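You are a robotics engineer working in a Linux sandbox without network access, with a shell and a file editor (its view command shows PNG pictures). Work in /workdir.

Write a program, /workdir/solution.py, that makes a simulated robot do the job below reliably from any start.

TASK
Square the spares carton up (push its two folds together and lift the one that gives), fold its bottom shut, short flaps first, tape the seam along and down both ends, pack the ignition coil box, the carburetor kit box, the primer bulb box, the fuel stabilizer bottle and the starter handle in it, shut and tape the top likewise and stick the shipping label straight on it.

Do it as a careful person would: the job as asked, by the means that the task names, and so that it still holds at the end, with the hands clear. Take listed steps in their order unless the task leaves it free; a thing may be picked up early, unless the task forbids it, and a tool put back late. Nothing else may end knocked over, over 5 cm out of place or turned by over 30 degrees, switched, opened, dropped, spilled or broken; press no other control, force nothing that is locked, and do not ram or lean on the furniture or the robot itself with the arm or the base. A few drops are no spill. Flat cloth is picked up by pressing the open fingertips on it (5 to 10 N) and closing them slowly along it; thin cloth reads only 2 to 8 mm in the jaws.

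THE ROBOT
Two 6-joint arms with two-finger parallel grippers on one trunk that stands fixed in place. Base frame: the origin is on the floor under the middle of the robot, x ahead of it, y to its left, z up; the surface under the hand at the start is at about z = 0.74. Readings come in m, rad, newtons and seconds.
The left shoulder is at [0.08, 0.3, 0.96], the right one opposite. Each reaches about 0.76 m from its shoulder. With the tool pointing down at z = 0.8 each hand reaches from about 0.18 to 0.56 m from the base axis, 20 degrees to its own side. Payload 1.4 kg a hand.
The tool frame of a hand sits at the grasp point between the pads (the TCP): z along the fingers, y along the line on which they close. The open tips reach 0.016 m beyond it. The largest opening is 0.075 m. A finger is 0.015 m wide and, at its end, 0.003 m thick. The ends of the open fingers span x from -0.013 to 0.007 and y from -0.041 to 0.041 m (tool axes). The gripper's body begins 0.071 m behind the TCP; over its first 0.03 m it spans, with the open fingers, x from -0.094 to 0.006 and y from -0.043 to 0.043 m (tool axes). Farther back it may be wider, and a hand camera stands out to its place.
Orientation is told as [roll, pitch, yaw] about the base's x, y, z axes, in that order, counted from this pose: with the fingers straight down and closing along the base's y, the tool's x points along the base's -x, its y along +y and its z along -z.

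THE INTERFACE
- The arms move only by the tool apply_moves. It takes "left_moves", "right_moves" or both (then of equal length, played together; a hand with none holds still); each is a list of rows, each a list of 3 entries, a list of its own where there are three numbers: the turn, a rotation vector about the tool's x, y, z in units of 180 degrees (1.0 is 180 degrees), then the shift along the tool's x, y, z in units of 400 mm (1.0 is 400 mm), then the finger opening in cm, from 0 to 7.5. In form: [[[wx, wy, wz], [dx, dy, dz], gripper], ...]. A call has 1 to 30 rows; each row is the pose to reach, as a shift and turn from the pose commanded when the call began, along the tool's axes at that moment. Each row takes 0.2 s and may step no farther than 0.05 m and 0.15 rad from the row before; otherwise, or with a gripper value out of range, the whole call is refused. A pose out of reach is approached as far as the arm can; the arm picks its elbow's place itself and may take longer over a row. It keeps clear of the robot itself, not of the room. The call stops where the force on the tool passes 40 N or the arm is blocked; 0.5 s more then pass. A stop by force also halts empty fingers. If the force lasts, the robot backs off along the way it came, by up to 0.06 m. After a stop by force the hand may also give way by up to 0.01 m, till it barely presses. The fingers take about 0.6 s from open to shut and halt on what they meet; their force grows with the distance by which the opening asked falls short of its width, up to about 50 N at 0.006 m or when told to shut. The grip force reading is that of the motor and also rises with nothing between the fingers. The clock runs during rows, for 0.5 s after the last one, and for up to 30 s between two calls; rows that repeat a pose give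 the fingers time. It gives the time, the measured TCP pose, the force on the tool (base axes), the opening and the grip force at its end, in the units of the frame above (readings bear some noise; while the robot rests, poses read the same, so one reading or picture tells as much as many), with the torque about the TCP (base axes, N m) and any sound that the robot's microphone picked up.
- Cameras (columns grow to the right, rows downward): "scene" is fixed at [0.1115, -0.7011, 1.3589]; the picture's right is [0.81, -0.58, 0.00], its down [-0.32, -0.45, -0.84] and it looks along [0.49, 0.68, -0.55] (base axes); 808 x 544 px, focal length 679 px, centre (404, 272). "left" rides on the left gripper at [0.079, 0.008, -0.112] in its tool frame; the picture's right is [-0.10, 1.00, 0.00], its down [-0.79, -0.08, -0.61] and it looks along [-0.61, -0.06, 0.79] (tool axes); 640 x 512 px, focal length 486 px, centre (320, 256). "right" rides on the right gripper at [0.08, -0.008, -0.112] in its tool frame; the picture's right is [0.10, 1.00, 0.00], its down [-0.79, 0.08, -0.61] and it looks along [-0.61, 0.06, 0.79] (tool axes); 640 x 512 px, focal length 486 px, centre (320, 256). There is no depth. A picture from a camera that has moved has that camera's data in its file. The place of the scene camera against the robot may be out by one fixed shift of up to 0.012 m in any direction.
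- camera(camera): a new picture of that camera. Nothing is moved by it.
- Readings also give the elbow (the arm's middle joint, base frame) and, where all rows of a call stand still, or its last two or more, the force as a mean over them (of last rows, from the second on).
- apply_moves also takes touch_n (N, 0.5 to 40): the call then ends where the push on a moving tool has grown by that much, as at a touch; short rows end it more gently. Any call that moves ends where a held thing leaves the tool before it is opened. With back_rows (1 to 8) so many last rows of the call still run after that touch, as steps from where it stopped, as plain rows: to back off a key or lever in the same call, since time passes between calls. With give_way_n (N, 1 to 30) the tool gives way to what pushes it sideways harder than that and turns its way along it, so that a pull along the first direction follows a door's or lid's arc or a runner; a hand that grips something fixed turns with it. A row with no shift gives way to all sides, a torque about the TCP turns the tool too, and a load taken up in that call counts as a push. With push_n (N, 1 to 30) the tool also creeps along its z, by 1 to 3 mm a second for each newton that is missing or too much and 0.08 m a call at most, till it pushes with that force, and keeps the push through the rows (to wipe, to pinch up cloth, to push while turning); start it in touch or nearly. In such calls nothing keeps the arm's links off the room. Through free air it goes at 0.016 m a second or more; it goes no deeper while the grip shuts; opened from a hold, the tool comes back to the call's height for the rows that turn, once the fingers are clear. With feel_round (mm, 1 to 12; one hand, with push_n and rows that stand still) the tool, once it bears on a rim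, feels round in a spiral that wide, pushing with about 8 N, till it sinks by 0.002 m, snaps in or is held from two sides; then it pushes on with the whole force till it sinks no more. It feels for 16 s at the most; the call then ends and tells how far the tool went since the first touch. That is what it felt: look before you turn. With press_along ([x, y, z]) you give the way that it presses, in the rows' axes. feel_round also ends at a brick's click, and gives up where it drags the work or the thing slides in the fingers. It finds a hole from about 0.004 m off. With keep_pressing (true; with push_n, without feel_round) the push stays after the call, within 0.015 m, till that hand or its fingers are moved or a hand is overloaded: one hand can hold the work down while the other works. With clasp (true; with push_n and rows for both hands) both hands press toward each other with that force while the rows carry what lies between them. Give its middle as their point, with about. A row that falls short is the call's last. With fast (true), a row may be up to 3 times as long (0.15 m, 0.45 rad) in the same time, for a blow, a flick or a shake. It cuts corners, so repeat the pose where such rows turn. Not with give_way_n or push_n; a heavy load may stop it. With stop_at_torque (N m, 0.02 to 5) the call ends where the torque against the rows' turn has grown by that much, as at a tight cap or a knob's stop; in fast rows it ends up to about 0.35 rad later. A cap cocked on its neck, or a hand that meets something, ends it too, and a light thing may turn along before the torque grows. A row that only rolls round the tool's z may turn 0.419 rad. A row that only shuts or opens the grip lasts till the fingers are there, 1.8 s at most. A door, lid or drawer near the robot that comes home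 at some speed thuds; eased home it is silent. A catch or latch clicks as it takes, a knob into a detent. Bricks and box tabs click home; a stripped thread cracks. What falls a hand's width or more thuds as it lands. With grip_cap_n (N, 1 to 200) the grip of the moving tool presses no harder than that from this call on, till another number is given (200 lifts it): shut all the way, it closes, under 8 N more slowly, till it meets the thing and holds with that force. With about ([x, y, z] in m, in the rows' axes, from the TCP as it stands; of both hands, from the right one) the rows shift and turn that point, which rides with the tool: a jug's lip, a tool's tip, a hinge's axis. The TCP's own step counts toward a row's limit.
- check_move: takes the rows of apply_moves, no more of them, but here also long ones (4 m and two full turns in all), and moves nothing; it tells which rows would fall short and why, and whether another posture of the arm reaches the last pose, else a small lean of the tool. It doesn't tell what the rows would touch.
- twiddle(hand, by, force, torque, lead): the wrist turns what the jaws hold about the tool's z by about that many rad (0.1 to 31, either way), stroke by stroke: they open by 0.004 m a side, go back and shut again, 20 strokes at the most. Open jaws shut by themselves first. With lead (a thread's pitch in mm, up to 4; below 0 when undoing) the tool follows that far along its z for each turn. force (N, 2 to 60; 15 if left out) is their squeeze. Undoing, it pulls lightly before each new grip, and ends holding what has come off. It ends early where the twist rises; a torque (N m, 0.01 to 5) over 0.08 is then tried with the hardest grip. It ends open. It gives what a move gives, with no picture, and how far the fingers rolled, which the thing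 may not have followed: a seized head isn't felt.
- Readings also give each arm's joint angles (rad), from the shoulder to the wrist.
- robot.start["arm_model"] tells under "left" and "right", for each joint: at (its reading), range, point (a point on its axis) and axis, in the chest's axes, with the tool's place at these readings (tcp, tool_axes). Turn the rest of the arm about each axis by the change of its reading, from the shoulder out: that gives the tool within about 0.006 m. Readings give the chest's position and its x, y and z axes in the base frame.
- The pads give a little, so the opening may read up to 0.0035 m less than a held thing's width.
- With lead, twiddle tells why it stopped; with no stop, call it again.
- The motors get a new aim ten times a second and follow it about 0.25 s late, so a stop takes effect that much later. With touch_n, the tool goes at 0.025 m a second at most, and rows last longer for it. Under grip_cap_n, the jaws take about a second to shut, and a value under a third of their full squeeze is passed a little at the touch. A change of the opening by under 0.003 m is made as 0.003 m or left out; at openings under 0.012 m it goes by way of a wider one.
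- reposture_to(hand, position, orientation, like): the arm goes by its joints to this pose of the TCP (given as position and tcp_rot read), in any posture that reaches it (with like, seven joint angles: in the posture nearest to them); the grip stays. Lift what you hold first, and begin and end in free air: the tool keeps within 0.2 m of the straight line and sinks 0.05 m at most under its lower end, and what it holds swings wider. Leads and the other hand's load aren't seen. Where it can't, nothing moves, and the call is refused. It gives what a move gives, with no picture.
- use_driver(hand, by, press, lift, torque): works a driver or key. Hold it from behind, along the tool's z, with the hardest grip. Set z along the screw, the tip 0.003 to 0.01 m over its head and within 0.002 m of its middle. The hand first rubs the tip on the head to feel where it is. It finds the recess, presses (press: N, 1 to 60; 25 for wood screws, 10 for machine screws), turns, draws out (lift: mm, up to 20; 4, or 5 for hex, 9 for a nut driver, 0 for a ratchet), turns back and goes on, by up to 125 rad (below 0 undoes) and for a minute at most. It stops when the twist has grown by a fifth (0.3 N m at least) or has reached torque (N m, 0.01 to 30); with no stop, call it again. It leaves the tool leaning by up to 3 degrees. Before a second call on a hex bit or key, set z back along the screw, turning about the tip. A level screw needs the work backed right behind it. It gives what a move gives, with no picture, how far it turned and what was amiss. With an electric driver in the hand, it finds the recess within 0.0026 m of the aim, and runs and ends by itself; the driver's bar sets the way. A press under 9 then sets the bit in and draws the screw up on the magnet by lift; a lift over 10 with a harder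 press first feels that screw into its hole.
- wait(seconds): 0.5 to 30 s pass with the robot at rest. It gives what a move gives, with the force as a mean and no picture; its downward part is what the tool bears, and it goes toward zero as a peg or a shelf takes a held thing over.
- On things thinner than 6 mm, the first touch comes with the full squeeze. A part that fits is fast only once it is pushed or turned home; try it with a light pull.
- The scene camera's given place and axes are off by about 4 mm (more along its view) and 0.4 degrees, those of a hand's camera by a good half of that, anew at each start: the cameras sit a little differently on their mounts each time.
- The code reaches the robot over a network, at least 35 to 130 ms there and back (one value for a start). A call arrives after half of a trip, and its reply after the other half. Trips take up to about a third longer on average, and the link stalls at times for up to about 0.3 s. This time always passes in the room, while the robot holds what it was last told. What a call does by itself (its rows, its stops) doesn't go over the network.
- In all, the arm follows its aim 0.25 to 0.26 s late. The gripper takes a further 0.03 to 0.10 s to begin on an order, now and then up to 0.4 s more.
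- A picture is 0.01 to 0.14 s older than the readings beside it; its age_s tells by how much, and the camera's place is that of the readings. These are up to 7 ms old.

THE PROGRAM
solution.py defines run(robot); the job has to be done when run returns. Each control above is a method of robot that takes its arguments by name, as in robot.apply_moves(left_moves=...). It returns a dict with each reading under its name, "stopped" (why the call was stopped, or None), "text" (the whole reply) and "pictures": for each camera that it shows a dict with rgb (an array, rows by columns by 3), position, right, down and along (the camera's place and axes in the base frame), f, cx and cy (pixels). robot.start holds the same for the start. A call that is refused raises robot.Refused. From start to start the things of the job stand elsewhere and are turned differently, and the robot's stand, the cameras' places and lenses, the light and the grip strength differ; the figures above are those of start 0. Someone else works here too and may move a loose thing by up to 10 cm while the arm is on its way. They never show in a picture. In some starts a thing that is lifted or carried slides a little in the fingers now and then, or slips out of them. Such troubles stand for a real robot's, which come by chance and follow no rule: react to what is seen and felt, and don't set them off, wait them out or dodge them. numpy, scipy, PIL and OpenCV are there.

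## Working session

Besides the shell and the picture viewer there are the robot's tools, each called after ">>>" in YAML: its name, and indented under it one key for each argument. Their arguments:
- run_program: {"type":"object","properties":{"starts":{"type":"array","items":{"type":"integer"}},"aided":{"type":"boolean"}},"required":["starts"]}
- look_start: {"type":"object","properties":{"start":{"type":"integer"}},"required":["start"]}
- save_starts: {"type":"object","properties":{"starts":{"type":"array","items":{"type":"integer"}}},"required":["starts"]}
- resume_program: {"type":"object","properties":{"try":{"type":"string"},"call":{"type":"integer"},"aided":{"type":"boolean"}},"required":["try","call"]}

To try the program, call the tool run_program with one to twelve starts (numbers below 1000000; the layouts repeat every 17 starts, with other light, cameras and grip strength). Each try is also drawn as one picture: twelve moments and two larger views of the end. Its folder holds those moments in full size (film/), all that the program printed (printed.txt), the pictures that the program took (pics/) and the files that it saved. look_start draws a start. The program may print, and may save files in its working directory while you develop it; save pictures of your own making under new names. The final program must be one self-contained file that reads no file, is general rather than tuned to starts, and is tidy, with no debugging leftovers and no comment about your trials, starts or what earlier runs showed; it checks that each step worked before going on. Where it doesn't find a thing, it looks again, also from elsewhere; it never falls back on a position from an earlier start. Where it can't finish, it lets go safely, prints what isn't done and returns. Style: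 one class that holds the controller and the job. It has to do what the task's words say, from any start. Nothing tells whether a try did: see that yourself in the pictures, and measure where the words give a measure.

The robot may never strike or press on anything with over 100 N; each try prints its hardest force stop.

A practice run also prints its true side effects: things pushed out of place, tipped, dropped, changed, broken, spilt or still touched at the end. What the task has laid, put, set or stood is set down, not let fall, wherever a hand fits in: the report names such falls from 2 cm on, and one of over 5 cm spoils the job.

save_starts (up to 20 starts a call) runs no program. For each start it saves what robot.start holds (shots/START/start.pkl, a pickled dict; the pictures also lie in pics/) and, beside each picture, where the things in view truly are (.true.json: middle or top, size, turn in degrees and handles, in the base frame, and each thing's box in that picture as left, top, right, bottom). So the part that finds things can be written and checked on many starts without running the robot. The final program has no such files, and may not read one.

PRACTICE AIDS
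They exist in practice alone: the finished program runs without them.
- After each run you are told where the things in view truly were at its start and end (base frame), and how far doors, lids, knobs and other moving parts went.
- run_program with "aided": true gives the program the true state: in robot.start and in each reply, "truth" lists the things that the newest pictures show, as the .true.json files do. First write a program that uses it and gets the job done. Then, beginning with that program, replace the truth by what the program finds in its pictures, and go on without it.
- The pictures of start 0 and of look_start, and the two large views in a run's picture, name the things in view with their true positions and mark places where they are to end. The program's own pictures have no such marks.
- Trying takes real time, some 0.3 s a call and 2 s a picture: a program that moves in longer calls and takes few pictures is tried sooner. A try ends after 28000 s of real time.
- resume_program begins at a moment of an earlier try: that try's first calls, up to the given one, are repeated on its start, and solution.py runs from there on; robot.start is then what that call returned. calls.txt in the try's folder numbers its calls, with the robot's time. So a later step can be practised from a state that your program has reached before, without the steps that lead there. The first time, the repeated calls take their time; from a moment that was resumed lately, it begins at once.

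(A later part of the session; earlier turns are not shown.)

```bash
cd /workdir && cat src/a_geo.py src/b_things.py
```

```text
"""Squares a flat carton up, shuts and tapes its bottom, packs it, shuts and tapes its top and labels it."""
import re
from itertools import product
from types import SimpleNamespace

import cv2
import numpy as np
from scipy.optimize import least_squares
from scipy.spatial.transform import Rotation

HANDS = ("left", "right")
SIDE = {"left": 1, "right": -1}
OTHER = {"left": "right", "right": "left"}
X, Y, UP = np.eye(3)
ZERO = np.zeros(3)
DOWN = np.diag([-1.0, 1.0, -1.0])
TABLE = 0.74

# The arms: which of the seven readings are real joints, how stiff they are (N m / rad), the lag that
# their friction leaves (rad) and how far they give beyond what their motors read (rad / N m).
JOINTS = [0, 1, 3, 4, 5, 6]
STIFFNESS = np.array([80.0, 80.0, 80.0, 10.0, 10.0, 10.0])
FRICTION = np.array([0.007, 0.007, 0.010, 0.009, 0.007, 0.009])
FLEX = np.radians([0.09, 0.09, 0.12, 0.3, 0.3, 0.3])
TIP = np.array([-0.003, 0.0, 0.016])
COLUMN, ARM_BALLS = np.array([0.06, 0.3, 0.0]), 11


# ---------------------------------------------------------------- geometry

def vec(*values):
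    return np.array(values, float)


def norm(v):
    return np.linalg.norm(v, axis=-1)


def unit(v):
    return v / (norm(v)[..., None] + 1e-12)


def sin(degrees):
    return np.sin(np.radians(degrees))


def cos(degrees):
    return np.cos(np.radians(degrees))


def wrap(degrees, period=360):
    return (degrees + period / 2) % period - period / 2


def heading(v):
    return np.degrees(np.arctan2(v[1], v[0]))


def level(degrees):
    """The level unit vector with this heading."""
    return vec(cos(degrees), sin(degrees), 0)


def turn(rotvec):
    return Rotation.from_rotvec(rotvec).as_matrix()


def about(axis, degrees):
    return turn(np.radians(degrees) * axis)


def rotvec_of(R):
    return Rotation.from_matrix(R).as_rotvec()


def frame(z, x):
    """The axes with z as given and x as near to the given as can be."""
    z = unit(z)
    x = unit(x - z * (x @ z))
    return np.stack([x, np.cross(z, x), z], 1)


def box_distance(points, boxes):
    """Signed distances of points (..., 3) from boxes (centre, axes, half sizes): (..., boxes)."""
    centre, axes, half = (np.array(part) for part in zip(*boxes))
    local = points @ axes.transpose(1, 0, 2).reshape(3, -1) - np.einsum("bi,bij->bj", centre, axes).ravel()
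    out = np.abs(local.reshape(*points.shape[:-1], -1, 3)) - half
    beyond = np.maximum(out, 0)
    return np.sqrt(np.einsum("...i,...i", beyond, beyond)) + np.minimum(out.max(-1), 0)


def moved(boxes, origin, axes):
    return [(origin + axes @ c, axes @ R, half) for c, R, half in boxes]


# ---------------------------------------------------------------- arms

def make_arm(model, chest, chest_axes):
    """An arm's geometry in the base frame, with its errors: joint offsets (6), base shift (3), camera mount (6)."""
    axis = unit(np.array(model["axis"])[JOINTS] @ chest_axes)
    return SimpleNamespace(
        at=np.array(model["at"])[JOINTS], range=np.array(model["range"])[JOINTS],
        point=np.array(model["point"])[JOINTS] @ chest_axes + chest, axis=axis,
        skew=np.array([np.cross(np.eye(3), a) for a in axis]),
        tcp=np.array(model["tcp"]) @ chest_axes + chest,
        tool=Rotation.from_matrix((np.array(model["tool_axes"]) @ chest_axes).T).as_matrix(), error=np.zeros(15))


def forward(arm, q):
    """For joint angles (n, 6): the tool's places and axes, and a point on each joint's axis and its direction."""
    d = np.atleast_2d(q) - arm.at
    R, t = np.broadcast_to(np.eye(3), (len(d), 3, 3)), np.zeros((len(d), 3))
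    points, axes = [], []
    for i, K in enumerate(arm.skew):
        points.append(R @ arm.point[i] + t)
        axes.append(R @ arm.axis[i])
        R = R @ (np.eye(3) + np.sin(d[:, i, None, None]) * K + (1 - np.cos(d[:, i, None, None])) * (K @ K))
        t = points[-1] - R @ arm.point[i]
    return R @ arm.tcp + t, R @ arm.tool, np.stack(points, 1), np.stack(axes, 1)


def inverse(arm, p, R):
    """Joint angles for tool poses (n, 3), (n, 3, 3) in closed form, and how far inside their ranges they lie."""
    p, R = np.atleast_2d(p), R.reshape(-1, 3, 3)
    across, z0 = arm.axis[1], arm.tool[:, 2]
    out0 = np.cross(across, UP)

    def planar(v):
        return v @ out0 + 1j * v[2]

    wrist0 = arm.point[5] + arm.axis[5] * ((arm.point[4] - arm.point[5]) @ arm.axis[5])
    upper, fore = planar(arm.point[2] - arm.point[1]), planar(arm.point[3] - arm.point[2])
    wrist = p + R @ (arm.tool.T @ (wrist0 - arm.tcp)) - arm.point[0]
    swing = np.arctan2(wrist[:, 1], wrist[:, 0])
    out = np.stack([np.cos(swing), np.sin(swing), 0 * swing], 1)
    z = R[:, :, 2]
    pitch = -np.angle(((z * out).sum(1) + 1j * z[:, 2]) / planar(z0))
    span = ((wrist * out).sum(1) + 1j * wrist[:, 2] - planar(wrist0 - arm.point[3]) * np.exp(-1j * pitch)
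            - planar(arm.point[1] - arm.point[0]))
    stretch = (abs(span) ** 2 - abs(upper) ** 2 - abs(fore) ** 2) / (2 * abs(upper) * abs(fore))
    elbow = np.arccos(np.clip(stretch, -1, 1)) + np.angle(fore / upper)
    shoulder = -np.angle(span / (upper + fore * np.exp(-1j * elbow)))
    yaw = np.arcsin(np.clip((z * np.cross(UP, out)).sum(1), -1, 1)) - np.arcsin(z0 @ across)
    link = planar(arm.axis[4]) * np.exp(-1j * pitch)
    link = out * link.real[:, None] + UP * link.imag[:, None]
    roll = np.angle((arm.axis[4] @ (arm.tool[:, 0] + 1j * arm.tool[:, 1])) / (link * (R[:, :, 0] + 1j * R[:, :, 1])).sum(1))
    q = arm.at + np.stack([
        np.sign(arm.axis[0, 2]) * (swing - np.arctan2(out0[1], out0[0])), shoulder, elbow, pitch - shoulder - elbow,
        yaw * np.sign(np.cross(arm.axis[4], z0) @ across), roll * np.sign(arm.axis[5] @ z0)], 1)
    middle = arm.range.mean(1)
    q = (q - middle + np.pi) % (2 * np.pi) - np.pi + middle
    margin = np.minimum(q - arm.range[:, 0], arm.range[:, 1] - q).min(1)
    return q, np.minimum(margin, 3 * (0.99 - stretch))


def joint_torques(points, axes, at, force):
    """The torques about the joints of a force (n, 3) that acts at (n, 3)."""
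    return (np.cross(axes, at[:, None] - points) * np.reshape(force, (-1, 1, 3))).sum(2)


def own_weight(arm, q):
    """The torques of the arm's own weight about its joints."""
    p, R, P, A = forward(arm, q)
    lumps = np.stack([(P[:, 1] + P[:, 2]) / 2, P[:, 2], (P[:, 2] + P[:, 3]) / 2, P[:, 3], P[:, 4], P[:, 5],
                      p + R @ vec(-0.04, 0, -0.08)], 1)
    mass = (vec(2, 2, 3, 3, 4, 5, 6) > np.arange(6)[:, None]) * vec(1, 0.4, 0.6, 0.4, 0.4, 0.4, 0.7)
    lever = mass @ lumps - mass.sum(1)[:, None] * P
    return -9.81 * (A[..., 0] * lever[..., 1] - A[..., 1] * lever[..., 0])


def hand_balls(side, opening):
    """Balls (x, y, z, radius) in the tool's axes that fill the hand; the first four are the fingertips."""
    gap = opening / 200
    balls = [(x, s * (gap + 0.0015), 0.0135, 0.0025) for s in (-1, 1) for x in (-0.006, 0.0)]
    for z, back, radius in ((0.003, -0.011, 0.003), (-0.008, -0.016, 0.004), (-0.02, -0.03, 0.006),
                            (-0.034, -0.05, 0.008), (-0.048, -0.068, 0.01), (-0.062, -0.086, 0.011)):
        for x in np.linspace(back + radius, 0.006 - radius, int((0.006 - back) / (2.6 * radius)) + 1):
            balls += [(x, s * (gap + radius), z, radius) for s in (-1, 1)]
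    balls += [(x, y, -0.086, 0.017) for x in (-0.079, -0.044, -0.009) for y in (-0.029, 0, 0.029)]
    balls += [(-0.044, 0, -0.115, 0.034), (-0.044, 0, -0.15, 0.034)]
    balls += [(0.01, side * 0.004, -0.125, 0.012), (0.035, side * 0.006, -0.125, 0.009),
              (0.058, side * 0.007, -0.124, 0.009), (0.087, side * 0.008, -0.123, 0.021)]
    return np.array(balls)


def arm_balls(arm, q, carried):
    """Centres (n, m, 3) and radii (m) of the balls that fill the hand with what it carries, and the arm."""
    p, R, P, A = forward(arm, q)
    upper, fore = P[:, 2] - P[:, 1], P[:, 3] - P[:, 2]
    crank = 0.06 * unit(np.cross(fore, A[:, 1]))
    wrist = p + R @ vec(-0.044, 0, -0.167)
    links = [P[:, 1] + f * upper for f in (0.3, 0.55, 0.8, 1.0)]
    links += [P[:, 2] + f * fore + (1 - f) * crank for f in (0.2, 0.4, 0.6, 0.8, 1.0)]
    links += [(P[:, 3] + wrist) / 2, wrist + 0.055 * unit(P[:, 4] - wrist)]
    centres = np.concatenate([p[:, None] + carried[:, :3] @ R.transpose(0, 2, 1), np.stack(links, 1)], 1)
    return centres + arm.error[6:9], np.r_[carried[:, 3], 0.04, 0.04, 0.04, 0.048, 0.048, np.full(6, 0.038)]


def tool_turns(step=10, rolls=24):
    """Tool orientations spread evenly over all that point down or about level."""
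    count = int(41253 / step ** 2)
    height = 1 - 2 * (np.arange(count) + 0.5) / count
    aims = [frame(level(137.508 * i) * np.sqrt(1 - h * h) + h * UP, X + 0.01 * Y) for i, h in enumerate(height) if h < 0.1]
    return (np.array(aims)[:, None] @ turn(np.outer(np.arange(rolls) * 2 * np.pi / rolls, UP))).reshape(-1, 3, 3)


def touching(point, normal, R):
    """The TCP's place at which the shut fingertips, turned as R (..., 3, 3), touch a face at this point."""
    reach = 0.004 * np.abs(normal @ R[..., 0].T) + 0.003 * np.abs(normal @ R[..., 1].T)
    return point - R @ TIP + np.multiply.outer(reach, normal)


# ---------------------------------------------------------------- the things of the job

LENGTH, WIDTH, HEIGHT, CARD, FLAP = 0.21, 0.15, 0.096, 0.0035, 0.075
BOTTOM, TOP = 0, 1
LONG, SHORT = (0, 2), (1, 3)
CREASE = (0.3, 0.23)
FURNITURE = [(vec(0.5, 0, TABLE - 0.05), np.eye(3), vec(0.6, 0.9, 0.05)),
             (vec(0.05, 0, 0.8), np.eye(3), vec(0.125, 0.445, 0.065)),
             (vec(0.02, 0, 1.3), np.eye(3), vec(0.05, 0.05, 0.5))]

# The tape gun as it lies on its side: x from the handle to the roller, z up from the table.
ROLLER, ROLLER_RADIUS = vec(0.1425, -0.048, 0.031), 0.012
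ROLL, HANDLE = vec(0.039, 0.008, 0.031), vec(-0.0875, -0.0185, 0.0285)
GUN_BOXES = [(HANDLE, np.eye(3), vec(0.066, 0.011, 0.017)), (ROLL, np.eye(3), vec(0.05, 0.05, 0.027)),
             (vec(0.115, -0.027, 0.028), about(UP, -40), vec(0.047, 0.017, 0.028))]
GUN_GRIP, GUN_GRIP_TURN = vec(-0.04, -0.0185, 0.023), np.diag([1.0, -1.0, -1.0])
GUN_WEIGHT, GUN_MIDDLE = 4.5, vec(0.022, -0.006, 0.028)

# The spares in the order of packing: their sizes, and their places on the carton's floor (along, across, up).
# The ends stay low and the middle narrow, so that the short flaps can be creased down into the carton.
SPARES = {"fuel stabilizer bottle": (vec(0.088, 0.044, 0.026), vec(0.046, -0.032, 0)),
          "carburetor kit box": (vec(0.075, 0.048, 0.024), vec(-0.044, -0.031, 0)),
          "ignition coil box": (vec(0.085, 0.052, 0.036), vec(0, 0.031, 0)),
          "starter handle": (vec(0.078, 0.044, 0.02), vec(0, -0.031, 0.026)),
          "primer bulb box": (vec(0.05, 0.04, 0.032), vec(0, 0.031, 0.036))}

SPARE_SQUEEZE = 15

# The label's feeder has its front toward -y, and the label juts out over it.
LABEL, LABEL_END, PINCH = vec(0.076, 0.114, 0), vec(0, -0.083, 0.075), 0.014
SHAPES = {name: [(size[2] / 2 * UP, np.eye(3), size / 2)] for name, (size, _) in SPARES.items()}
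SHAPES["tape gun"] = GUN_BOXES
SHAPES["label feeder"] = [(0.0375 * UP, np.eye(3), vec(0.06, 0.059, 0.0375))]
SHAPES["leaflet"] = [(vec(0, -0.035, 0.133), about(X, -25), vec(0.21, 0.004, 0.146)),
                     (vec(0, 0.03, 0.09), np.eye(3), vec(0.15, 0.065, 0.09))]


def make_thing(origin, axes):
    return SimpleNamespace(origin=origin, axes=axes)


def make_carton(origin, axes, skew=90.0, flaps=None):
    """A carton: x along it, z to its top, the front wall at +y. Flaps: bottom and top of front, right, back, left."""
    return SimpleNamespace(origin=origin, axes=axes, skew=skew, flaps=np.zeros((2, 4)) if flaps is None else flaps)


def altered(thing, **changes):
    return SimpleNamespace(**{**vars(thing), **changes})


def bent(carton, end, flaps, angle):
    angles = carton.flaps.copy()
    angles[end, list(flaps)] = angle
    return altered(carton, flaps=angles)


def walls(carton):
    """For each wall: its middle, the direction along it, the direction into the carton and half its length."""
    rise = WIDTH * vec(cos(carton.skew), -sin(carton.skew), 0)
    a, b = vec(-LENGTH / 2, WIDTH / 2, 0), vec(LENGTH / 2, WIDTH / 2, 0)
    corners = carton.origin + np.array([a, b, b + rise, a + rise, a]) @ carton.axes.T
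    along = unit(np.diff(corners, axis=0))
    inward = np.cross(along, carton.axes[:, 2])
    return (corners[:-1] + corners[1:]) / 2 - inward * CARD / 2, along, inward, vec(LENGTH, WIDTH, LENGTH, WIDTH) / 2


def flap_frame(carton, end, wall, angle):
    """A flap's hinge, the direction from there to its edge, and its outer face's normal."""
    middle, _, inward, _ = walls(carton)
    out = (2 * end - 1) * carton.axes[:, 2]
    hinge = middle[wall] + out * (HEIGHT / 2 - CARD * (wall % 2))
    return hinge, out * cos(angle) + inward[wall] * sin(angle), out * sin(angle) - inward[wall] * cos(angle)


def panels(carton):
    """The four walls, the four bottom flaps and the four top flaps as boxes."""
    middle, along, inward, half = walls(carton)
    z, rim = carton.axes[:, 2], HEIGHT / 2 - CARD * (np.arange(4) % 2)
    boxes = [(middle[i], np.stack([along[i], z, inward[i]], 1), vec(half[i], rim[i], CARD / 2)) for i in range(4)]
    for end, i in product((BOTTOM, TOP), range(4)):
        out, c, s = (2 * end - 1) * z, cos(carton.flaps[end, i]), sin(carton.flaps[end, i])
        edge = out * c + inward[i] * s
        boxes.append((middle[i] + out * rim[i] + edge * FLAP / 2, np.stack([along[i], edge, out * s - inward[i] * c], 1),
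                      vec(half[i] - 0.003, FLAP / 2, CARD / 2)))
    return boxes


def lowest(boxes):
    return min(c[2] - np.abs(R[2]) @ half for c, R, half in boxes)


def standing(carton, **changes):
    """The carton, changed, at the height at which it rests on the table."""
    carton = altered(carton, **changes)
    return altered(carton, origin=carton.origin + (TABLE - lowest(panels(carton))) * UP)


def gun_balls():
    """Balls that fill the gun, in the axes of the tool that holds it."""
    balls = [(*(HANDLE + x * X), 0.018) for x in (-0.05, -0.02, 0.01, 0.04)]
    balls += [(*(ROLL + 0.036 * level(a) + z * UP), 0.018) for a in range(0, 360, 45) for z in (-0.012, 0.012)]
    balls += [(*(ROLLER + vec(x, y, z)), 0.012) for x, y in ((0, 0), (-0.022, 0.016), (-0.045, 0.025))
              for z in (-0.018, 0, 0.014)]
    balls = np.array(balls)
    return np.c_[(balls[:, :3] - GUN_GRIP) @ GUN_GRIP_TURN, balls[:, 3]]


def gun_pose(roller, travel, lean):
    """The tool pose that puts the roller here, rolling along travel, with the gun's nose leading by lean degrees."""
    axes = frame(np.cross(UP, travel), travel * sin(lean) - UP * cos(lean))
    return roller + axes @ (GUN_GRIP - ROLLER), axes @ GUN_GRIP_TURN


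def spare_balls(name, place, axes):
    """Balls that fill a spare, in the axes of a tool that has this place and these axes in the spare's."""
    size = SPARES[name][0]
    corners = np.array(list(product((-1, 0, 1), (-1, 1), (0,)))) * (size - size[2]) / 2 + size[2] / 2 * UP
    return np.c_[(corners - place) @ axes, np.full(len(corners), size[2] / 2 + 0.002)]
```

```bash
cd /workdir && cat src/d_move.py src/e_square.py
```

```text
class Packer:
    """The controller of both arms, and the job."""

    def __init__(self, robot):
        self.robot, self.reading = robot, robot.start
        chest, chest_axes = np.array(self.reading["chest position"]), np.array(self.reading["chest axes"])
        self.arm = {h: make_arm(self.reading["arm_model"][h], chest, chest_axes) for h in HANDS}
        self.hand = {h: SimpleNamespace(grip=7.5, contact=TIP, weight=0.0, middle=ZERO, held=np.zeros((0, 4)))
                     for h in HANDS}
        self.turns, self.random = tool_turns(), np.random.default_rng(0)
        self.things, self.carton = {}, None
        for h in HANDS:
            self.resync(h)

    # ------------------------------------------------------------ where the arms are

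    def angles(self, h):
        return np.array(self.reading[h + "_joint angles"])[JOINTS]

    def commanded(self, h):
        """The pose that the motors are aiming at, from the torques that they give."""
        arm, q = self.arm[h], self.angles(h)
        p, _, P, A = forward(arm, q)
        torques = joint_torques(P, A, p, self.reading[h + "_ft_force"]) + A @ self.reading[h + "_wrist_torque"]
        p, R, _, _ = forward(arm, q - torques / STIFFNESS)
        return p[0], R[0]

    def read_pose(self, h):
        turned = Rotation.from_euler("xyz", self.reading[h + "_tcp_rot"]).as_matrix()
        return np.array(self.reading[h + "_position"]), turned @ DOWN

    def load_torques(self, h, q, push):
        """The torques about the joints of what the hand carries and of the answer to its push."""
        hand = self.hand[h]
        p, R, P, A = forward(self.arm[h], q)
        return joint_torques(P, A, p + R @ hand.middle, -hand.weight * UP) - joint_torques(P, A, p + R @ hand.contact, push)

    def posture(self, h):
        """The joint angles as they truly are."""
        arm, q = self.arm[h], self.angles(h)
        return q + arm.error[:6] + FLEX * (own_weight(arm, q) + self.load_torques(h, q, self.hand[h].push))[0]

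    def pose_at(self, h, q):
        p, R, _, _ = forward(self.arm[h], q)
        return p[0] + self.arm[h].error[6:9], R[0]

    def pose(self, h):
        return self.pose_at(h, self.posture(h))

    def aim(self, h):
        return self.pose_at(h, self.hand[h].q)

    def point(self, h):
        """Where the point that the hand works with is."""
        p, R = self.pose(h)
        return p + R @ self.hand[h].contact

    def felt(self, h):
        """The force with which the hand pushes, from how far it has stayed behind its aim."""
        hand = self.hand[h]
        p, R, P, A = forward(self.arm[h], hand.q)
        levers = np.cross(A[0], p + R @ hand.contact - P[0]) / (STIFFNESS * FRICTION)[:, None]
        return hand.push + np.linalg.lstsq(levers, (hand.q - self.posture(h)) / FRICTION, rcond=None)[0]

    def solve(self, h, p, R):
        return inverse(self.arm[h], p - self.arm[h].error[6:9], R)

    def resync(self, h):
        hand = self.hand[h]
        hand.push, hand.lag, hand.trim = ZERO, np.zeros(6), np.zeros(6)
        hand.q, hand.command = self.posture(h), self.read_pose(h)

    # ------------------------------------------------------------ moving

    def play(self, rows, **options):
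        """Runs {hand: (postures, grips, pushes)}, with aims that make up for load, friction and the arms' errors."""
        aims, lags = {}, {}
        for h, (q, grip, push) in rows.items():
            arm, hand = self.arm[h], self.hand[h]
            load, lags[h] = self.load_torques(h, q, push), [hand.lag]
            for step in np.diff(q, axis=0, prepend=[hand.q]):
                lags[h].append(np.clip(lags[h][-1] + step / 0.002, -1, 1))
            motors = (q - arm.error[:6] - FLEX * (own_weight(arm, q) + load) - load / STIFFNESS
                      + FRICTION * lags[h][1:] + hand.trim)
            p, R, _, _ = forward(arm, np.clip(motors, arm.range[:, 0] + 0.01, arm.range[:, 1] - 0.01))
            aims[h] = np.r_[[hand.command[0]], p], np.r_[[hand.command[1]], R]
        shifts = {h: np.diff(p, axis=0) for h, (p, _) in aims.items()}
        turns = {h: rotvec_of(R[:-1].transpose(0, 2, 1) @ R[1:]) for h, (_, R) in aims.items()}
        parts = np.max([np.maximum(norm(shifts[h]) / 0.048, norm(turns[h]) / 0.145) for h in rows], 0).astype(int) + 1
        index, share = np.repeat(np.arange(len(parts)), parts), np.concatenate([np.arange(1, n + 1) / n for n in parts])
        aims = {h: (p[index] + shifts[h][index] * share[:, None], R[index] @ turn(turns[h][index] * share[:, None]))
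                for h, (p, R) in aims.items()}
        first = 0
        while first < len(index):
            steps = {}
            for h, (p, R) in aims.items():
                p0, R0 = self.hand[h].command
                steps[h] = rotvec_of(R0.T @ R[first:first + 30]) / np.pi, (p[first:first + 30] - p0) @ R0 / 0.4
            wide = np.flatnonzero(np.max([norm(w) for w, _ in steps.values()], 0) > 0.9)
            count = wide[0] if len(wide) else min(30, len(index) - first)
            self.reading = self.robot.apply_moves(**options, **{
                h + "_moves": [[w[k].tolist(), d[k].tolist(), float(rows[h][1][index[first + k]])] for k in range(count)]
                for h, (w, d) in steps.items()})
            short = re.search(r"out of reach.*?row (\d+)", self.reading["text"])
            first += int(short[1]) if short else count
            for h, (q, grip, push) in rows.items():
                hand, k = self.hand[h], index[first - 1]
                hand.q, hand.grip, hand.push, hand.lag = q[k], grip[k], push[k], lags[h][k + 1]
                hand.command = aims[h][0][first - 1], aims[h][1][first - 1]
            reset = [h for h in HANDS if self.reading["stopped"] or f"{h} hand out of reach" in self.reading["text"]]
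            for h in reset:
                self.resync(h)
            if reset:
                return False
        return True

    def move(self, ways, speed=0.12, hold=0, **options):
        """Moves along straight lines through {hand: [(p, R, grip, push), ...]}; what is left out or None stays."""
        last = {h: (*self.aim(h), self.hand[h].grip, self.hand[h].push) for h in ways}
        rows = {h: [] for h in ways}
        for i in range(max(len(way) for way in ways.values())):
            ends = {}
            for h, way in ways.items():
                given = (*way[min(i, len(way) - 1)], None, None, None)
                ends[h] = [old if new is None else new for old, new in zip(last[h], given)]
            turns = {h: rotvec_of(last[h][1].T @ ends[h][1]) for h in ways}
            count = 1 + int(max(max(norm(ends[h][0] - last[h][0]) / (0.2 * speed), norm(turns[h]) / min(0.12, 2 * speed),
                                    norm(ends[h][3] - last[h][3]) / 2.5) for h in ways))
            for h, share in product(ways, np.arange(1, count + 1) / count):
                (p0, R0, _, f0), (p1, _, grip, f1) = last[h], ends[h]
                rows[h].append((p0 + (p1 - p0) * share, R0 @ turn(turns[h] * share), grip, f0 + (f1 - f0) * share))
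            last = ends
        for h in ways:
            p, R, grip, push = (np.array(part) for part in zip(*rows[h] + rows[h][-1:] * hold))
            q, margin = self.solve(h, p, R)
            if margin.min() < min(-0.04, margin[0] - 0.02):
                raise RuntimeError(f"the {h} hand can't reach where it has to go")
            rows[h] = q, grip, push
        return self.play(rows, **options)

    def settle(self, *hands, within=0.0012):
        """Trims the aims till the hands have come to rest where they should."""
        for _ in range(3):
            rows = {}
            for h in hands:
                hand, (p, R) = self.hand[h], self.aim(h)
                if norm(self.point(h) - p - R @ hand.contact) > within:
                    miss = hand.q - self.posture(h)
                    hand.trim = hand.trim + np.where(np.abs(miss) > 0.0015, miss, 0)
                    rows[h] = np.array([hand.q] * 2), [hand.grip] * 2, np.array([hand.push] * 2)
            if not rows or not self.play(rows):
                return

    def nudge(self, h, shift=ZERO, grip=None, push=None, **options):
        return self.move({h: [(self.aim(h)[0] + shift, None, grip, push)]}, **options)

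    def wait(self, seconds):
        self.reading = self.robot.wait(seconds=seconds)

    # ------------------------------------------------------------ keeping clear

    def obstacles(self, *without):
        things = {name: moved(SHAPES[name], thing.origin, thing.axes) for name, thing in self.things.items()}
        things["carton"] = panels(self.carton) if self.carton else []
        return FURNITURE + [box for name, boxes in things.items() if name not in without for box in boxes]

    def balls(self, h, q=None, grip=None):
        hand = self.hand[h]
        carried = np.r_[hand_balls(SIDE[h], hand.grip if grip is None else grip), hand.held]
        return arm_balls(self.arm[h], hand.q if q is None else q, carried)

    @staticmethod
    def gaps(balls, boxes, other=None):
        """How far each ball (n, m) is from the boxes and from the other arm's balls."""
        centres, radii = balls
        low, high = centres.min((0, 1)) - 0.09, centres.max((0, 1)) + 0.09
        near = [b for b in boxes if (np.abs(b[0] - (low + high) / 2) < (high - low) / 2 + np.abs(b[1]) @ b[2]).all()]
        gap = box_distance(centres, near).min(-1) if near else np.full(centres.shape[:2], 0.1)
        if other is not None:
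            there, sizes = other[0][0], other[1]
            square = (centres ** 2).sum(-1)[..., None] - 2 * centres @ there.T + (there ** 2).sum(-1)
            gap = np.minimum(gap, (np.sqrt(np.maximum(square, 0)) - sizes).min(-1) - 0.008)
        hand = centres[:, :-ARM_BALLS]
        columns = np.hypot(hand[..., 0] - COLUMN[0], np.abs(hand[..., 1]) - COLUMN[1]) - 0.075
        gap[:, :-ARM_BALLS] = np.minimum(gap[:, :-ARM_BALLS], columns + np.maximum(hand[..., 2] - 1.05, 0))
        return gap - radii

    def ease(self, h, p, R, grip, boxes, touched=(), other=None):
        """Rates tool poses: 1 and more is at ease, under 0 is out of reach or in the way of something.

        The fingertips may touch the boxes named so, and the rest of the hand needs less room the nearer it is to them."""
        q, margin = self.solve(h, p, R)
        rating = (margin - 0.02) / 0.12
        for chunk in np.array_split(np.flatnonzero(rating > 0), 1 + (rating > 0).sum() // 200):
            if len(chunk):
                balls = self.balls(h, q[chunk], grip)
                away = norm(balls[0][0][:, None] - balls[0][0][:4]).min(1)
                need = np.minimum(0.002 + 0.2 * away, 0.015)
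                room = np.minimum(self.gaps(balls, boxes, other) / np.maximum(need, 0.006),
                                  np.where(away > 0, (self.gaps(balls, touched) + 0.001) / need, 9))
                rating[chunk] = np.minimum(rating[chunk], room.min(1))
        return rating

    def best(self, h, stages, costs, grip=0):
        """The best candidate and its worth. A stage: the candidates' poses, the boxes to avoid and to touch, other balls."""
        rating = np.full(len(costs), 1.3)
        for p, R, *_ in stages:
            rating = np.minimum(rating, (self.solve(h, p, R)[1] - 0.02) / 0.12)
        order = np.argsort(costs - rating)
        order = order[rating[order] > 0]
        found, worth = None, -np.inf
        for first in range(0, len(order), 150):
            keep = order[first:first + 150]
            for p, R, *around in stages:
                keep = keep[(rating[keep] > 0) & (rating[keep] - costs[keep] > worth)]
                if len(keep):
                    rating[keep] = np.minimum(rating[keep], self.ease(h, p[keep], R[keep], grip, *around))
            for k in keep[rating[keep] > 0]:
                if rating[k] - costs[k] > worth:
                    found, worth = k, rating[k] - costs[k]
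        return found, worth

    def route(self, h, goal, grip, without=()):
        """Postures that lead to the goal posture clear of everything, or None."""
        start, boxes, other = self.hand[h].q, self.obstacles(*without), self.balls(OTHER[h])
        grip = max(grip, self.hand[h].grip)
        ends = self.balls(h, np.array([start, goal]), grip)
        end_gaps = self.gaps(ends, boxes, other)

        def line(a, b):
            return np.linspace(a, b, int(np.abs(b - a).max() / 0.04) + 2)[1:]

        def clear(a, b):
            balls = self.balls(h, line(a, b), grip)
            need = np.min([gap - 0.002 + 0.15 * norm(balls[0] - at) for at, gap in zip(ends[0], end_gaps)], 0)
            return (self.gaps(balls, boxes, other) > np.minimum(need, 0.022)).all()

        def around(q):
            p, R = self.pose_at(h, q)
            shifts = [ZERO] + [d * way for d in (0.04, 0.08, 0.15) for way in (UP, -R[:, 2], unit(UP - R[:, 2]))]
            near, margin = self.solve(h, p + np.array(shifts), np.array([R] * len(shifts)))
            return [q] + [n for n in near[1:][margin[1:] > 0.02] if clear(q, n)]

        def length(nodes):
            return np.abs(np.diff(nodes, axis=0) * vec(2, 2, 1.5, 1, 1, 0.8)).max(1).sum()

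        if clear(start, goal):
            return line(start, goal)
        outs, ins, limits = around(start), around(goal), self.arm[h].range
        ways = [[start, a, b, goal] for a in outs for b in ins]
        for spread in [0] + [0.3] * 3 + [0.6] * 4:
            if spread:
                vias = np.clip((start + goal) / 2 + self.random.normal(vec(0, -0.3, -0.3, 0.3, 0, 0), spread, (40, 6)),
                               limits[:, 0] + 0.1, limits[:, 1] - 0.1)
                vias = vias[self.gaps(self.balls(h, vias, grip), boxes, other).min(1) > 0.03]
                ways = [[start, outs[self.random.integers(len(outs))], via, ins[self.random.integers(len(ins))], goal]
                        for via in vias]
            for way in sorted(ways, key=length):
                if all(clear(a, b) for a, b in zip(way[1:-2], way[2:-1])):
                    return np.concatenate([line(a, b) for a, b in zip(way, way[1:])])
        return None

    def travel(self, h, p, R, grip=None, without=()):
        """Takes a hand to a pose through free air."""
        hand = self.hand[h]
        grip = hand.grip if grip is None else grip
        goal, margin = self.solve(h, p, R)
        for _ in range(3):
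            way = self.route(h, goal[0], grip, without) if margin[0] > -0.02 else None
            if way is None:
                break
            way = np.r_[[hand.q], way]
            places, axes, _, _ = forward(self.arm[h], way)
            steps = np.max([norm(np.diff(places, axis=0)) / 0.045, np.abs(np.diff(way, axis=0)).max(1) / 0.14,
                            norm(rotvec_of(axes[:-1].transpose(0, 2, 1) @ axes[1:])) / 0.135], 0)
            run = np.r_[0, np.cumsum(steps + 1e-9)]
            at = np.r_[np.linspace(0, max(run[-1] - 0.4, 0), int(run[-1]) + 2)[1:], run[-1]]
            q = np.stack([np.interp(at, run, joint) for joint in way.T], 1)
            hand.trim = np.zeros(6)
            if self.play({h: (q, [grip] * len(q), np.zeros((len(q), 3)))}):
                return
        raise RuntimeError(f"the {h} hand found no free way")

    def reach(self, ways):
        """Takes both hands to the beginnings of their ways, in whichever order works."""
        for first in sorted(ways, key=lambda h: -norm(self.aim(h)[0] - ways[OTHER[h]][0][0]))[::-1]:
            if self.route(first, self.solve(first, *ways[first][0][:2])[0][0], ways[first][0][2]) is not None:
                break
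        else:
            self.park(OTHER[first])
        for h in (first, OTHER[first]):
            self.travel(h, *ways[h][0][:3])

    def park(self, h):
        out = 35 * SIDE[h]
        self.travel(h, COLUMN * vec(1, SIDE[h], 1) + 0.25 * level(out) + 1.05 * UP, about(UP, out) @ about(Y, -25) @ DOWN)

    # ------------------------------------------------------------ squaring the carton up

    @staticmethod
    def fold_pose(carton, h, skew, gap=0.0, rise=0.0, push=ZERO):
        """The pose in which a hand's shut tips bear with their leading corner on its fold of the lying carton."""
        along = level(heading(carton.axes[:, 0]))
        tip = (carton.origin + carton.axes[:, 1] * WIDTH / 2) * vec(1, 1, 0) + (TABLE + rise) * UP
        tip = tip - SIDE[h] * (LENGTH / 2 + 0.003 + gap) * along
        if h == "right":
            tip = tip + WIDTH * (along * cos(skew) + UP * sin(skew)) + 0.0015 * UP
        lean = np.interp(skew, [110, 150], [66, 78]) if h == "right" else 60
        R = frame(SIDE[h] * along * cos(lean) - UP * sin(lean), np.cross(along, UP))
        return tip - R @ TIP, R, 0, push

    def square_worth(self, carton):
        boxes = self.obstacles("carton")[1:]
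        poses = [(h, skew, gap) for h in HANDS for skew, gap in ((0, 0.015), (45, 0), (90, 0), (140, 0))]
        return min(self.ease(h, *self.fold_pose(carton, h, skew, gap)[:2], 0, boxes, FURNITURE[:0])[0] for h, skew, gap in poses)

    def square(self, rise, force):
        """Pushes the folds together, lifts the right one, and bends the walls past square so that they stay."""
        carton, off = self.carton, {h: np.zeros(3) for h in HANDS}
        along = level(heading(carton.axes[:, 0]))
        across, skew = np.cross(UP, along), carton.skew if carton.skew > 8 else 2

        def at(h, *args, **options):
            p, *rest = self.fold_pose(carton, h, *args, **options)
            return p + off[h], *rest

        def miss(h, skew):
            p, R = at(h, skew)[:2]
            return self.point(h) - p - R @ TIP

        def lift(skews, speed):
            """Takes the right fold along its arc, and tells whether it has come along."""
            ways = {"left": [], "right": []}
            for skew in skews:
                wall = along * cos(skew) + UP * sin(skew)
                push = np.interp(skew, [2, 12], [0, 2]) * np.cross(wall, across) - wall * np.interp(skew, [20, 90], [force, 8])
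                ways["left"].append(at("left", 0, push=-along * (push @ along) - 4 * UP))
                ways["right"].append(at("right", skew, push=push))
            moved_on = self.move(ways, speed=speed)
            spot = WIDTH * wall + miss("right", skew) - along * (miss("left", 0) @ along)
            off["right"] -= 0.3 * across * (spot @ across)
            print("   lift %d: r %.4f skew %.0f" % (skew, norm(spot), np.degrees(np.arctan2(spot[2], spot @ along))), self.felt("right").round(1), (1e3 * miss("left", 0)).round(1))
            return moved_on and abs(np.hypot(spot @ along, spot[2]) - WIDTH) < 0.011

        self.reach({h: [at(h, skew, 0.015, 0.03)] for h in HANDS})
        self.move({h: [at(h, skew, 0.014, 0.004)] for h in HANDS}, speed=0.06)
        self.move({h: [at(h, skew, 0.014, -0.005 * (h == "right"), -4 * UP * (h == "left" or skew < 8))] for h in HANDS}, speed=0.03, hold=2)
        if skew < 8:
            off["right"][2] = miss("right", 0)[2] + rise - WIDTH * sin(skew)
        self.move({"left": [at("left", 0, 0.004, push=along - 4 * UP)], "right": [at("right", skew, 0.008)]}, speed=0.03, hold=1)
        self.settle("right", within=0.001)
        self.move({"left": [at("left", 0, push=4 * along - 4 * UP)], "right": [at("right", skew, -0.014)]}, speed=0.02, hold=1)
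        self.rep()
        for h in HANDS:
            off[h] += along * (miss(h, skew) @ along)
        steps = [([skew], 0.02)] + [(np.arange(max(a, skew), b + 1, 5), speed) for a, b, speed in (
            (5, 10, 0.015), (15, 25, 0.03), (30, 45, 0.05), (50, 70, 0.06), (75, 95, 0.06)) if b > skew]
        if abs((off["right"] - off["left"]) @ along) < 0.016 and all(lift(*step) for step in steps):
            off["right"][2] = 0.002
            self.move({"right": [at("right", 97, push=-6 * UP)]}, hold=1)
            self.move({"left": [at("left", 0, 0.02, 0.02), at("left", 0, 0.1, 0.15)]})
            self.move({"right": [at("right", skew, push=-5 * UP) for skew in range(100, 146, 5)]}, speed=0.05)
            self.trace("over")
            self.wait(2)
            self.move({"right": [at("right", skew, push=-2 * UP) for skew in range(140, 94, -5)]
                       + [at("right", 90, 0, 0.012), at("right", 85, 0, 0.04)]}, speed=0.05)
            self.carton = altered(carton, skew=87.0)
        else:
            self.move({h: [(None, None, None, ZERO), (self.aim(h)[0] - 0.03 * SIDE[h] * along + 0.02 * UP,)] for h in HANDS}, speed=0.05)
```

```bash
cd /workdir && cat src/f_job.py
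```

```text
    # ------------------------------------------------------------ the carton

    def pair(self, options, stages_of):
        """The best of several ways to share a job between both hands: the way, and each hand's candidate."""
        found, worth = None, -np.inf
        for option in options:
            first, second = sorted(HANDS, key=lambda h: self.best(h, *stages_of(option, h))[1])
            stages, costs = stages_of(option, first)
            a, worth_a = self.best(first, stages, costs)
            if a is None or worth_a < worth:
                continue
            others = [self.balls(first, self.solve(first, p[a], R[a])[0], 0) for p, R, *_ in stages]
            stages, costs = stages_of(option, second)
            b, worth_b = self.best(second, [(*stage, other) for stage, other in zip(stages, others)], costs)
            if b is not None and min(worth_a, worth_b) > worth:
                found, worth = (option, {first: a, second: b}), min(worth_a, worth_b)
        return found, worth

    def plan_carry(self, start, goal, height=0.0):
        """How both hands clasp the carton by two walls and take it to the goal: their ways and the plan's worth."""
        spin = rotvec_of(goal.axes @ start.axes.T)
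        count = 2 + int(np.degrees(norm(spin)) / 8)
        cartons = [standing(start, origin=start.origin + (goal.origin - start.origin) * f, axes=turn(spin * f) @ start.axes)
                   for f in np.linspace(0, 1, count)]
        cartons = [start] + [altered(c, origin=c.origin + 0.014 * UP) for c in cartons] + [goal]
        boxes, grid = self.obstacles("carton"), list(product(range(0, 360, 6), (35, 45, 55, 65), (1, -1)))
        costs = np.array([abs(lean - 52) / 100 for _, lean, _ in grid])

        def poses(normal, carton, gap, rows=slice(None)):
            arounds = [(about(normal, a) @ UP, lean, flip) for a, lean, flip in grid[rows]]
            R = carton.axes @ np.array([frame(u * sin(lean) - normal * cos(lean), flip * np.cross(normal, u))
                                        for u, lean, flip in arounds])
            spot = normal * (np.abs(normal) @ vec(LENGTH, WIDTH, 0) / 2 + CARD + gap) + height * start.axes[2, 2] * UP
            return touching(carton.origin + carton.axes @ spot, carton.axes @ normal, R), R

        def stages_of(normal, h):
            some = [(start, 0.025), (goal, 0.025)] + [(c, 0) for c in [start, goal] + cartons[1:-1:3] + cartons[-2:-1]]
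            return [(*poses(normal * SIDE[h], c, gap), boxes, panels(c)) for c, gap in some], costs

        normals = [n for n in (X, -X, Y, -Y) if max(abs(c.axes[2] @ n) for c in (start, goal)) < 0.3
                   and (start.axes + goal.axes)[1] @ n > 0.3]
        found, worth = self.pair(normals, stages_of)
        if found is None:
            return None, worth
        normal, picks = found
        steps = [(start, 0.025, 0), (start, 0, 0)] + [(c, 0, 1) for c in cartons] + [(goal, 0, 0), (goal, 0.025, 0)]
        return {h: [(*(part[0] for part in poses(normal * SIDE[h], c, gap, slice(k, k + 1))), 0,
                     -firm * SIDE[h] * c.axes @ normal) for c, gap, firm in steps] for h, k in picks.items()}, worth

    def carry(self, ways, goal, squeeze=7.0):
        ways = {h: [(p, R, grip, push * squeeze) for p, R, grip, push in way] for h, way in ways.items()}
        self.reach(ways)
        self.move({h: way[1:3] for h, way in ways.items()}, speed=0.05, hold=1)
        self.move({h: way[3:-3] for h, way in ways.items()}, speed=0.1)
        self.move({h: way[-3:] for h, way in ways.items()}, speed=0.05)
        self.carton = goal

    def stand(self, end, bearing):
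        """Stands the carton at the work place with this end up and its length at this bearing."""
        for _ in range(8):
            carton = self.carton
            rise, now = (2 * end - 1) * carton.axes[2, 2], heading(carton.axes[:, 0])
            if rise > 0.9 and abs(wrap(bearing - now, 180)) < 8 and norm((carton.origin - self.place)[:2]) < 0.025:
                return
            tips = [tip for tip in (90, -90) if (2 * end - 1) * (carton.axes @ about(X, tip))[2, 2] > rise + 0.5]
            if tips:
                options = [(tip, b) for b in (min(bearing, 90), 90) for tip in tips] + [(0, 90)] * bool(abs(wrap(now - 90, 180)) > 8)
            else:
                options = [(0, bearing)] + [(0, now + wrap(bearing - now, 180) / 2)] * bool(abs(wrap(bearing - now, 180)) > 20)
            plans = []
            for tip, b in dict.fromkeys(options):
                goal = standing(carton, origin=self.place, axes=about(UP, wrap(b - now, 180)) @ carton.axes @ about(X, tip))
                plans.append((*self.plan_carry(carton, goal), goal))
                print("   carry plan", tip, b, plans[-1][1])
                if plans[-1][1] > 0.35:
                    break
            ways, _, goal = max(plans, key=lambda plan: plan[1])
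            if ways is None:
                raise RuntimeError("the carton can't be clasped")
            self.carry(ways, goal)
            self.see_carton()
        raise RuntimeError("the carton didn't come to stand as it should")

    # ------------------------------------------------------------ the flaps

    def plan_flap(self, h, carton, end, wall, stages, radius, side=1, aside=0.0, other=None):
        """How a hand bears on a flap, from outside (side 1) or from inside (-1).

        A stage gives the flap's angle (None: at rest), the tips' gap from it and their distance from the hinge."""
        turns, follow = np.concatenate([self.turns] * 2), np.repeat([0.0, 0.3], len(self.turns))
        rest, boxes = carton.flaps[end, wall], self.obstacles("carton")

        def poses(rows, angle, gap=0.0, out=radius):
            angle = 0 if out < 0 else rest if angle is None else angle
            hinge, edge, face = flap_frame(carton, end, wall, angle)
            R = turn(np.outer(follow[rows], np.radians(angle) * np.cross(face, edge))) @ turns[rows]
            point = hinge + out * edge + side * (CARD / 2 + gap) * face + aside * walls(carton)[1][wall % 2]
            return touching(point, side * face, R), R, side * face

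        def at(angle, gap=0.0, out=radius, force=0.0):
            p, R, face = poses(slice(k, k + 1), angle, gap, out)
            return p[0], R[0], 0, -face * force

        k, worth = self.best(h, [(*poses(slice(None), *stage)[:2], boxes,
                                  panels(bent(carton, end, [wall], rest if stage[0] is None else stage[0])), other) for stage in stages],
                             0.3 * (1 + side * turns[:, :, 2] @ flap_frame(carton, end, wall, side * 60)[2]))
        return SimpleNamespace(hand=h, end=end, wall=wall, side=side, radius=radius, at=at, worth=worth, angle=rest,
                               force=CREASE[wall % 2] / radius)

    def balls_at(self, h, p, R, grip=0, *_):
        return self.balls(h, self.solve(h, p, R)[0], grip)

    def plan_short_flaps(self, end, stages, radius, side):
        """Each hand's work on the short flap of its side; the first stage is that where the hands are nearest."""
        near, far = sorted(SHORT, key=lambda i: -walls(self.carton)[0][i][1])
        plans = []
        for aside in (0, 0.02, -0.02):
            left = self.plan_flap("left", self.carton, end, near, stages, radius, side, aside)
            if left.worth > -np.inf:
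                other = self.balls_at("left", *left.at(*stages[0]))
                plans.append((left, self.plan_flap("right", self.carton, end, far, stages, radius, side, aside, other)))
        return self.choose(plans, "the short flaps are out of reach")

    @staticmethod
    def choose(plans, trouble):
        """The plan whose worst part is the best."""
        plans = [plan for plan in plans if min(part.worth for part in plan) > -np.inf]
        if not plans:
            raise RuntimeError(trouble)
        print("   plans", [[round(part.worth, 2) for part in plan] for plan in plans])
        return max(plans, key=lambda plan: min(part.worth for part in plan))

    def sweep(self, works, goal):
        """Pushes flaps on step by step, each time with the force that the last step took. An idle hand takes that force up."""
        bearing = self.hand[OTHER[works[0].hand]].push[2] * UP
        for step in range(10):
            ways, gains = {}, []
            for work in works:
                hinge, edge, face = flap_frame(self.carton, work.end, work.wall, 0)
                spot = self.point(work.hand) - hinge
                spot = spot @ edge - 1j * (spot @ face)
                now = np.angle(spot, deg=True) + work.side * np.degrees((CARD / 2 + 0.003) / work.radius)
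                force = np.clip(self.felt(work.hand) @ work.at(now, force=1)[3], 0.5 * work.force, 1.4 * work.force)
                print("   sweep", work.hand, round(now), "r %.3f" % abs(spot), "f %.1f" % force, self.felt(work.hand).round(1))
                left = work.side * (goal - now)
                if left > 4 and abs(spot) > 0.03:
                    ways[work.hand] = [work.at(now + work.side * min(22, left + 3) * f / 3, force=force) for f in (1, 2, 3)]
                    gains.append(work.side * (now - work.angle))
                work.angle = now
            if not ways or step > 1 and max(gains) < 2.5:
                break
            if len(works) == 1:
                ways[OTHER[work.hand]] = [(None, None, None, bearing - way[3] * vec(1, 1, 0)) for way in ways[work.hand]]
            self.move(ways, speed=0.07)
        return all(work.side * (goal - work.angle) < 12 for work in works)

    @staticmethod
    def release(work):
        """The way on which a hand lets its flap spring back."""
        return [work.at(work.angle * f) for f in np.linspace(0.95, 0.5, 5)] + [work.at(0.45 * work.angle, 0.015)]

    def let_spring(self, works, seconds):
        """Holds the flaps till their creases have set, and lets them go."""
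        self.trace("bent")
        self.wait(seconds)
        self.move({work.hand: self.release(work) for work in works}, speed=0.06)
        for work in works:
            self.carton = bent(self.carton, work.end, [work.wall], 0.58 * work.angle)

    def splay(self):
        """Bends the short top flaps out, so that a hand fits into the carton."""
        stages = [(None, 0.015), (None, 0.015, FLAP + 0.02), (None,), (-40,), (-80,)]
        works = self.plan_short_flaps(TOP, stages, 0.052, -1)
        self.reach({work.hand: [work.at(*stages[1])] for work in works})
        self.move({work.hand: [work.at(*stages[0]), work.at(None)] for work in works}, speed=0.06)
        self.settle(*HANDS, within=0.003)
        self.sweep(works, -80)
        self.let_spring(works, 4)

    def fold_short(self, end, angle):
        """Bends the short flaps in: each by itself while the other hand backs the far wall, then both on to the angle."""
        back, off = (None, 0, -0.016), (None, 0.015, -0.016)
        works = left, right = self.plan_short_flaps(end, [(90,), (angle,), (45,), (None,), (None, 0.02), back, off], 0.047, 1)
        self.reach({"left": [left.at(None, 0.02)], "right": [right.at(*off)]})
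        self.move({"left": [left.at(None)], "right": [right.at(*back)]}, speed=0.05)
        self.settle(*HANDS, within=0.003)
        self.trace("start")
        self.sweep([left], 90)
        around = [left.at(20, 0.02), left.at(0, 0.015, 0.02), left.at(*off)]
        self.move({"left": self.release(left) + around + [left.at(*back)],
                   "right": [(None, None, None, ZERO)] * 6 + [right.at(*off), right.at(None, 0.015), right.at(None)]}, speed=0.09)
        self.settle(*HANDS, within=0.003)
        self.sweep([right], 90)
        self.move({"left": around[::-1] + [left.at(45, 0.005)], "right": [(None, None, None, -right.force * UP)]}, speed=0.09)
        self.sweep(works, 90)
        self.sweep(works, angle)
        self.let_spring(works, 8)

    def plan_straddle(self, h, end, first):
        """How a hand's open fingers hold both short flaps down, clear of the long flap that comes first."""
        carton, toward = bent(self.carton, end, SHORT, 90), walls(self.carton)[2][first]
        grid = list(product(range(10, 31, 4), (0.016, 0.02, 0.024, 0.028)))
        R = np.array([frame(toward * sin(tilt) - UP * cos(tilt), -toward) for tilt, _ in grid])
        p = touching(carton.origin + HEIGHT / 2 * UP + np.outer([beyond for _, beyond in grid], toward), UP, R)
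        stages = [(p + rise * UP, R, self.obstacles("carton"), panels(bent(carton, end, [first], angle)))
                  for rise, angle in ((0, 0), (0, 45), (0, 70), (0.05, 0))]
        k, worth = self.best(h, stages, np.zeros(len(grid)), 7.5)
        print("   straddle", h, first, k is not None and grid[k], worth)
        return SimpleNamespace(hand=h, pose=(p[k], R[k], 7.5), worth=worth)

    def fold_long(self, end):
        """One hand holds the short flaps down while the other lays a long flap over them; then it lays the second."""
        carton, plans = bent(self.carton, end, SHORT, 90), []
        stages = [(90,), (45,), (None,), (None, 0.02)]
        for h, wall in product(HANDS, LONG):
            straddle = self.plan_straddle(h, end, wall)
            for aside in (0, 0.03, -0.03) if straddle.worth > 0 else ():
                first = self.plan_flap(OTHER[h], carton, end, wall, stages, 0.055, 1, aside, self.balls_at(h, *straddle.pose))
                if first.worth > 0:
                    plans.append((straddle, first, self.plan_flap(h, bent(carton, end, [wall], 90), end, 2 - wall, stages, 0.055,
                                                                  other=self.balls_at(OTHER[h], *first.at(90)))))
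        straddle, first, second = self.choose(plans, "the long flaps are out of reach")
        h, (p, R, _) = straddle.hand, straddle.pose
        self.reach({h: [(p + 0.045 * UP, R, 7.5)], first.hand: [first.at(None, 0.02)]})
        self.move({h: [(p + 0.028 * UP,)]}, speed=0.05)
        self.settle(h)
        self.trace("above", h)
        self.move({h: [(p - 0.007 * UP, None, None, -5 * UP)], first.hand: [first.at(None)]}, speed=0.04, hold=1)
        self.trace("straddled", h)
        if not self.sweep([first], 90):
            self.move({h: [(None, None, None, ZERO), (p + 0.045 * UP,)], first.hand: [first.at(None, 0.02)]}, speed=0.05)
            return
        self.move({h: [(None, None, None, ZERO), (p + 0.02 * UP,), (p + 0.03 * UP - 0.06 * R[:, 2],)],
                   first.hand: [first.at(91, force=11)]}, speed=0.07)
        self.carton = bent(carton, end, [first.wall], 90)
        self.trace("first")
        self.travel(h, *second.at(None, 0.02)[:3])
        self.move({h: [second.at(None)]}, speed=0.05)
        self.sweep([second], 90)
        self.move({work.hand: [work.at(91, force=9)] for work in (first, second)})
        self.let_spring([first, second], 4)
```

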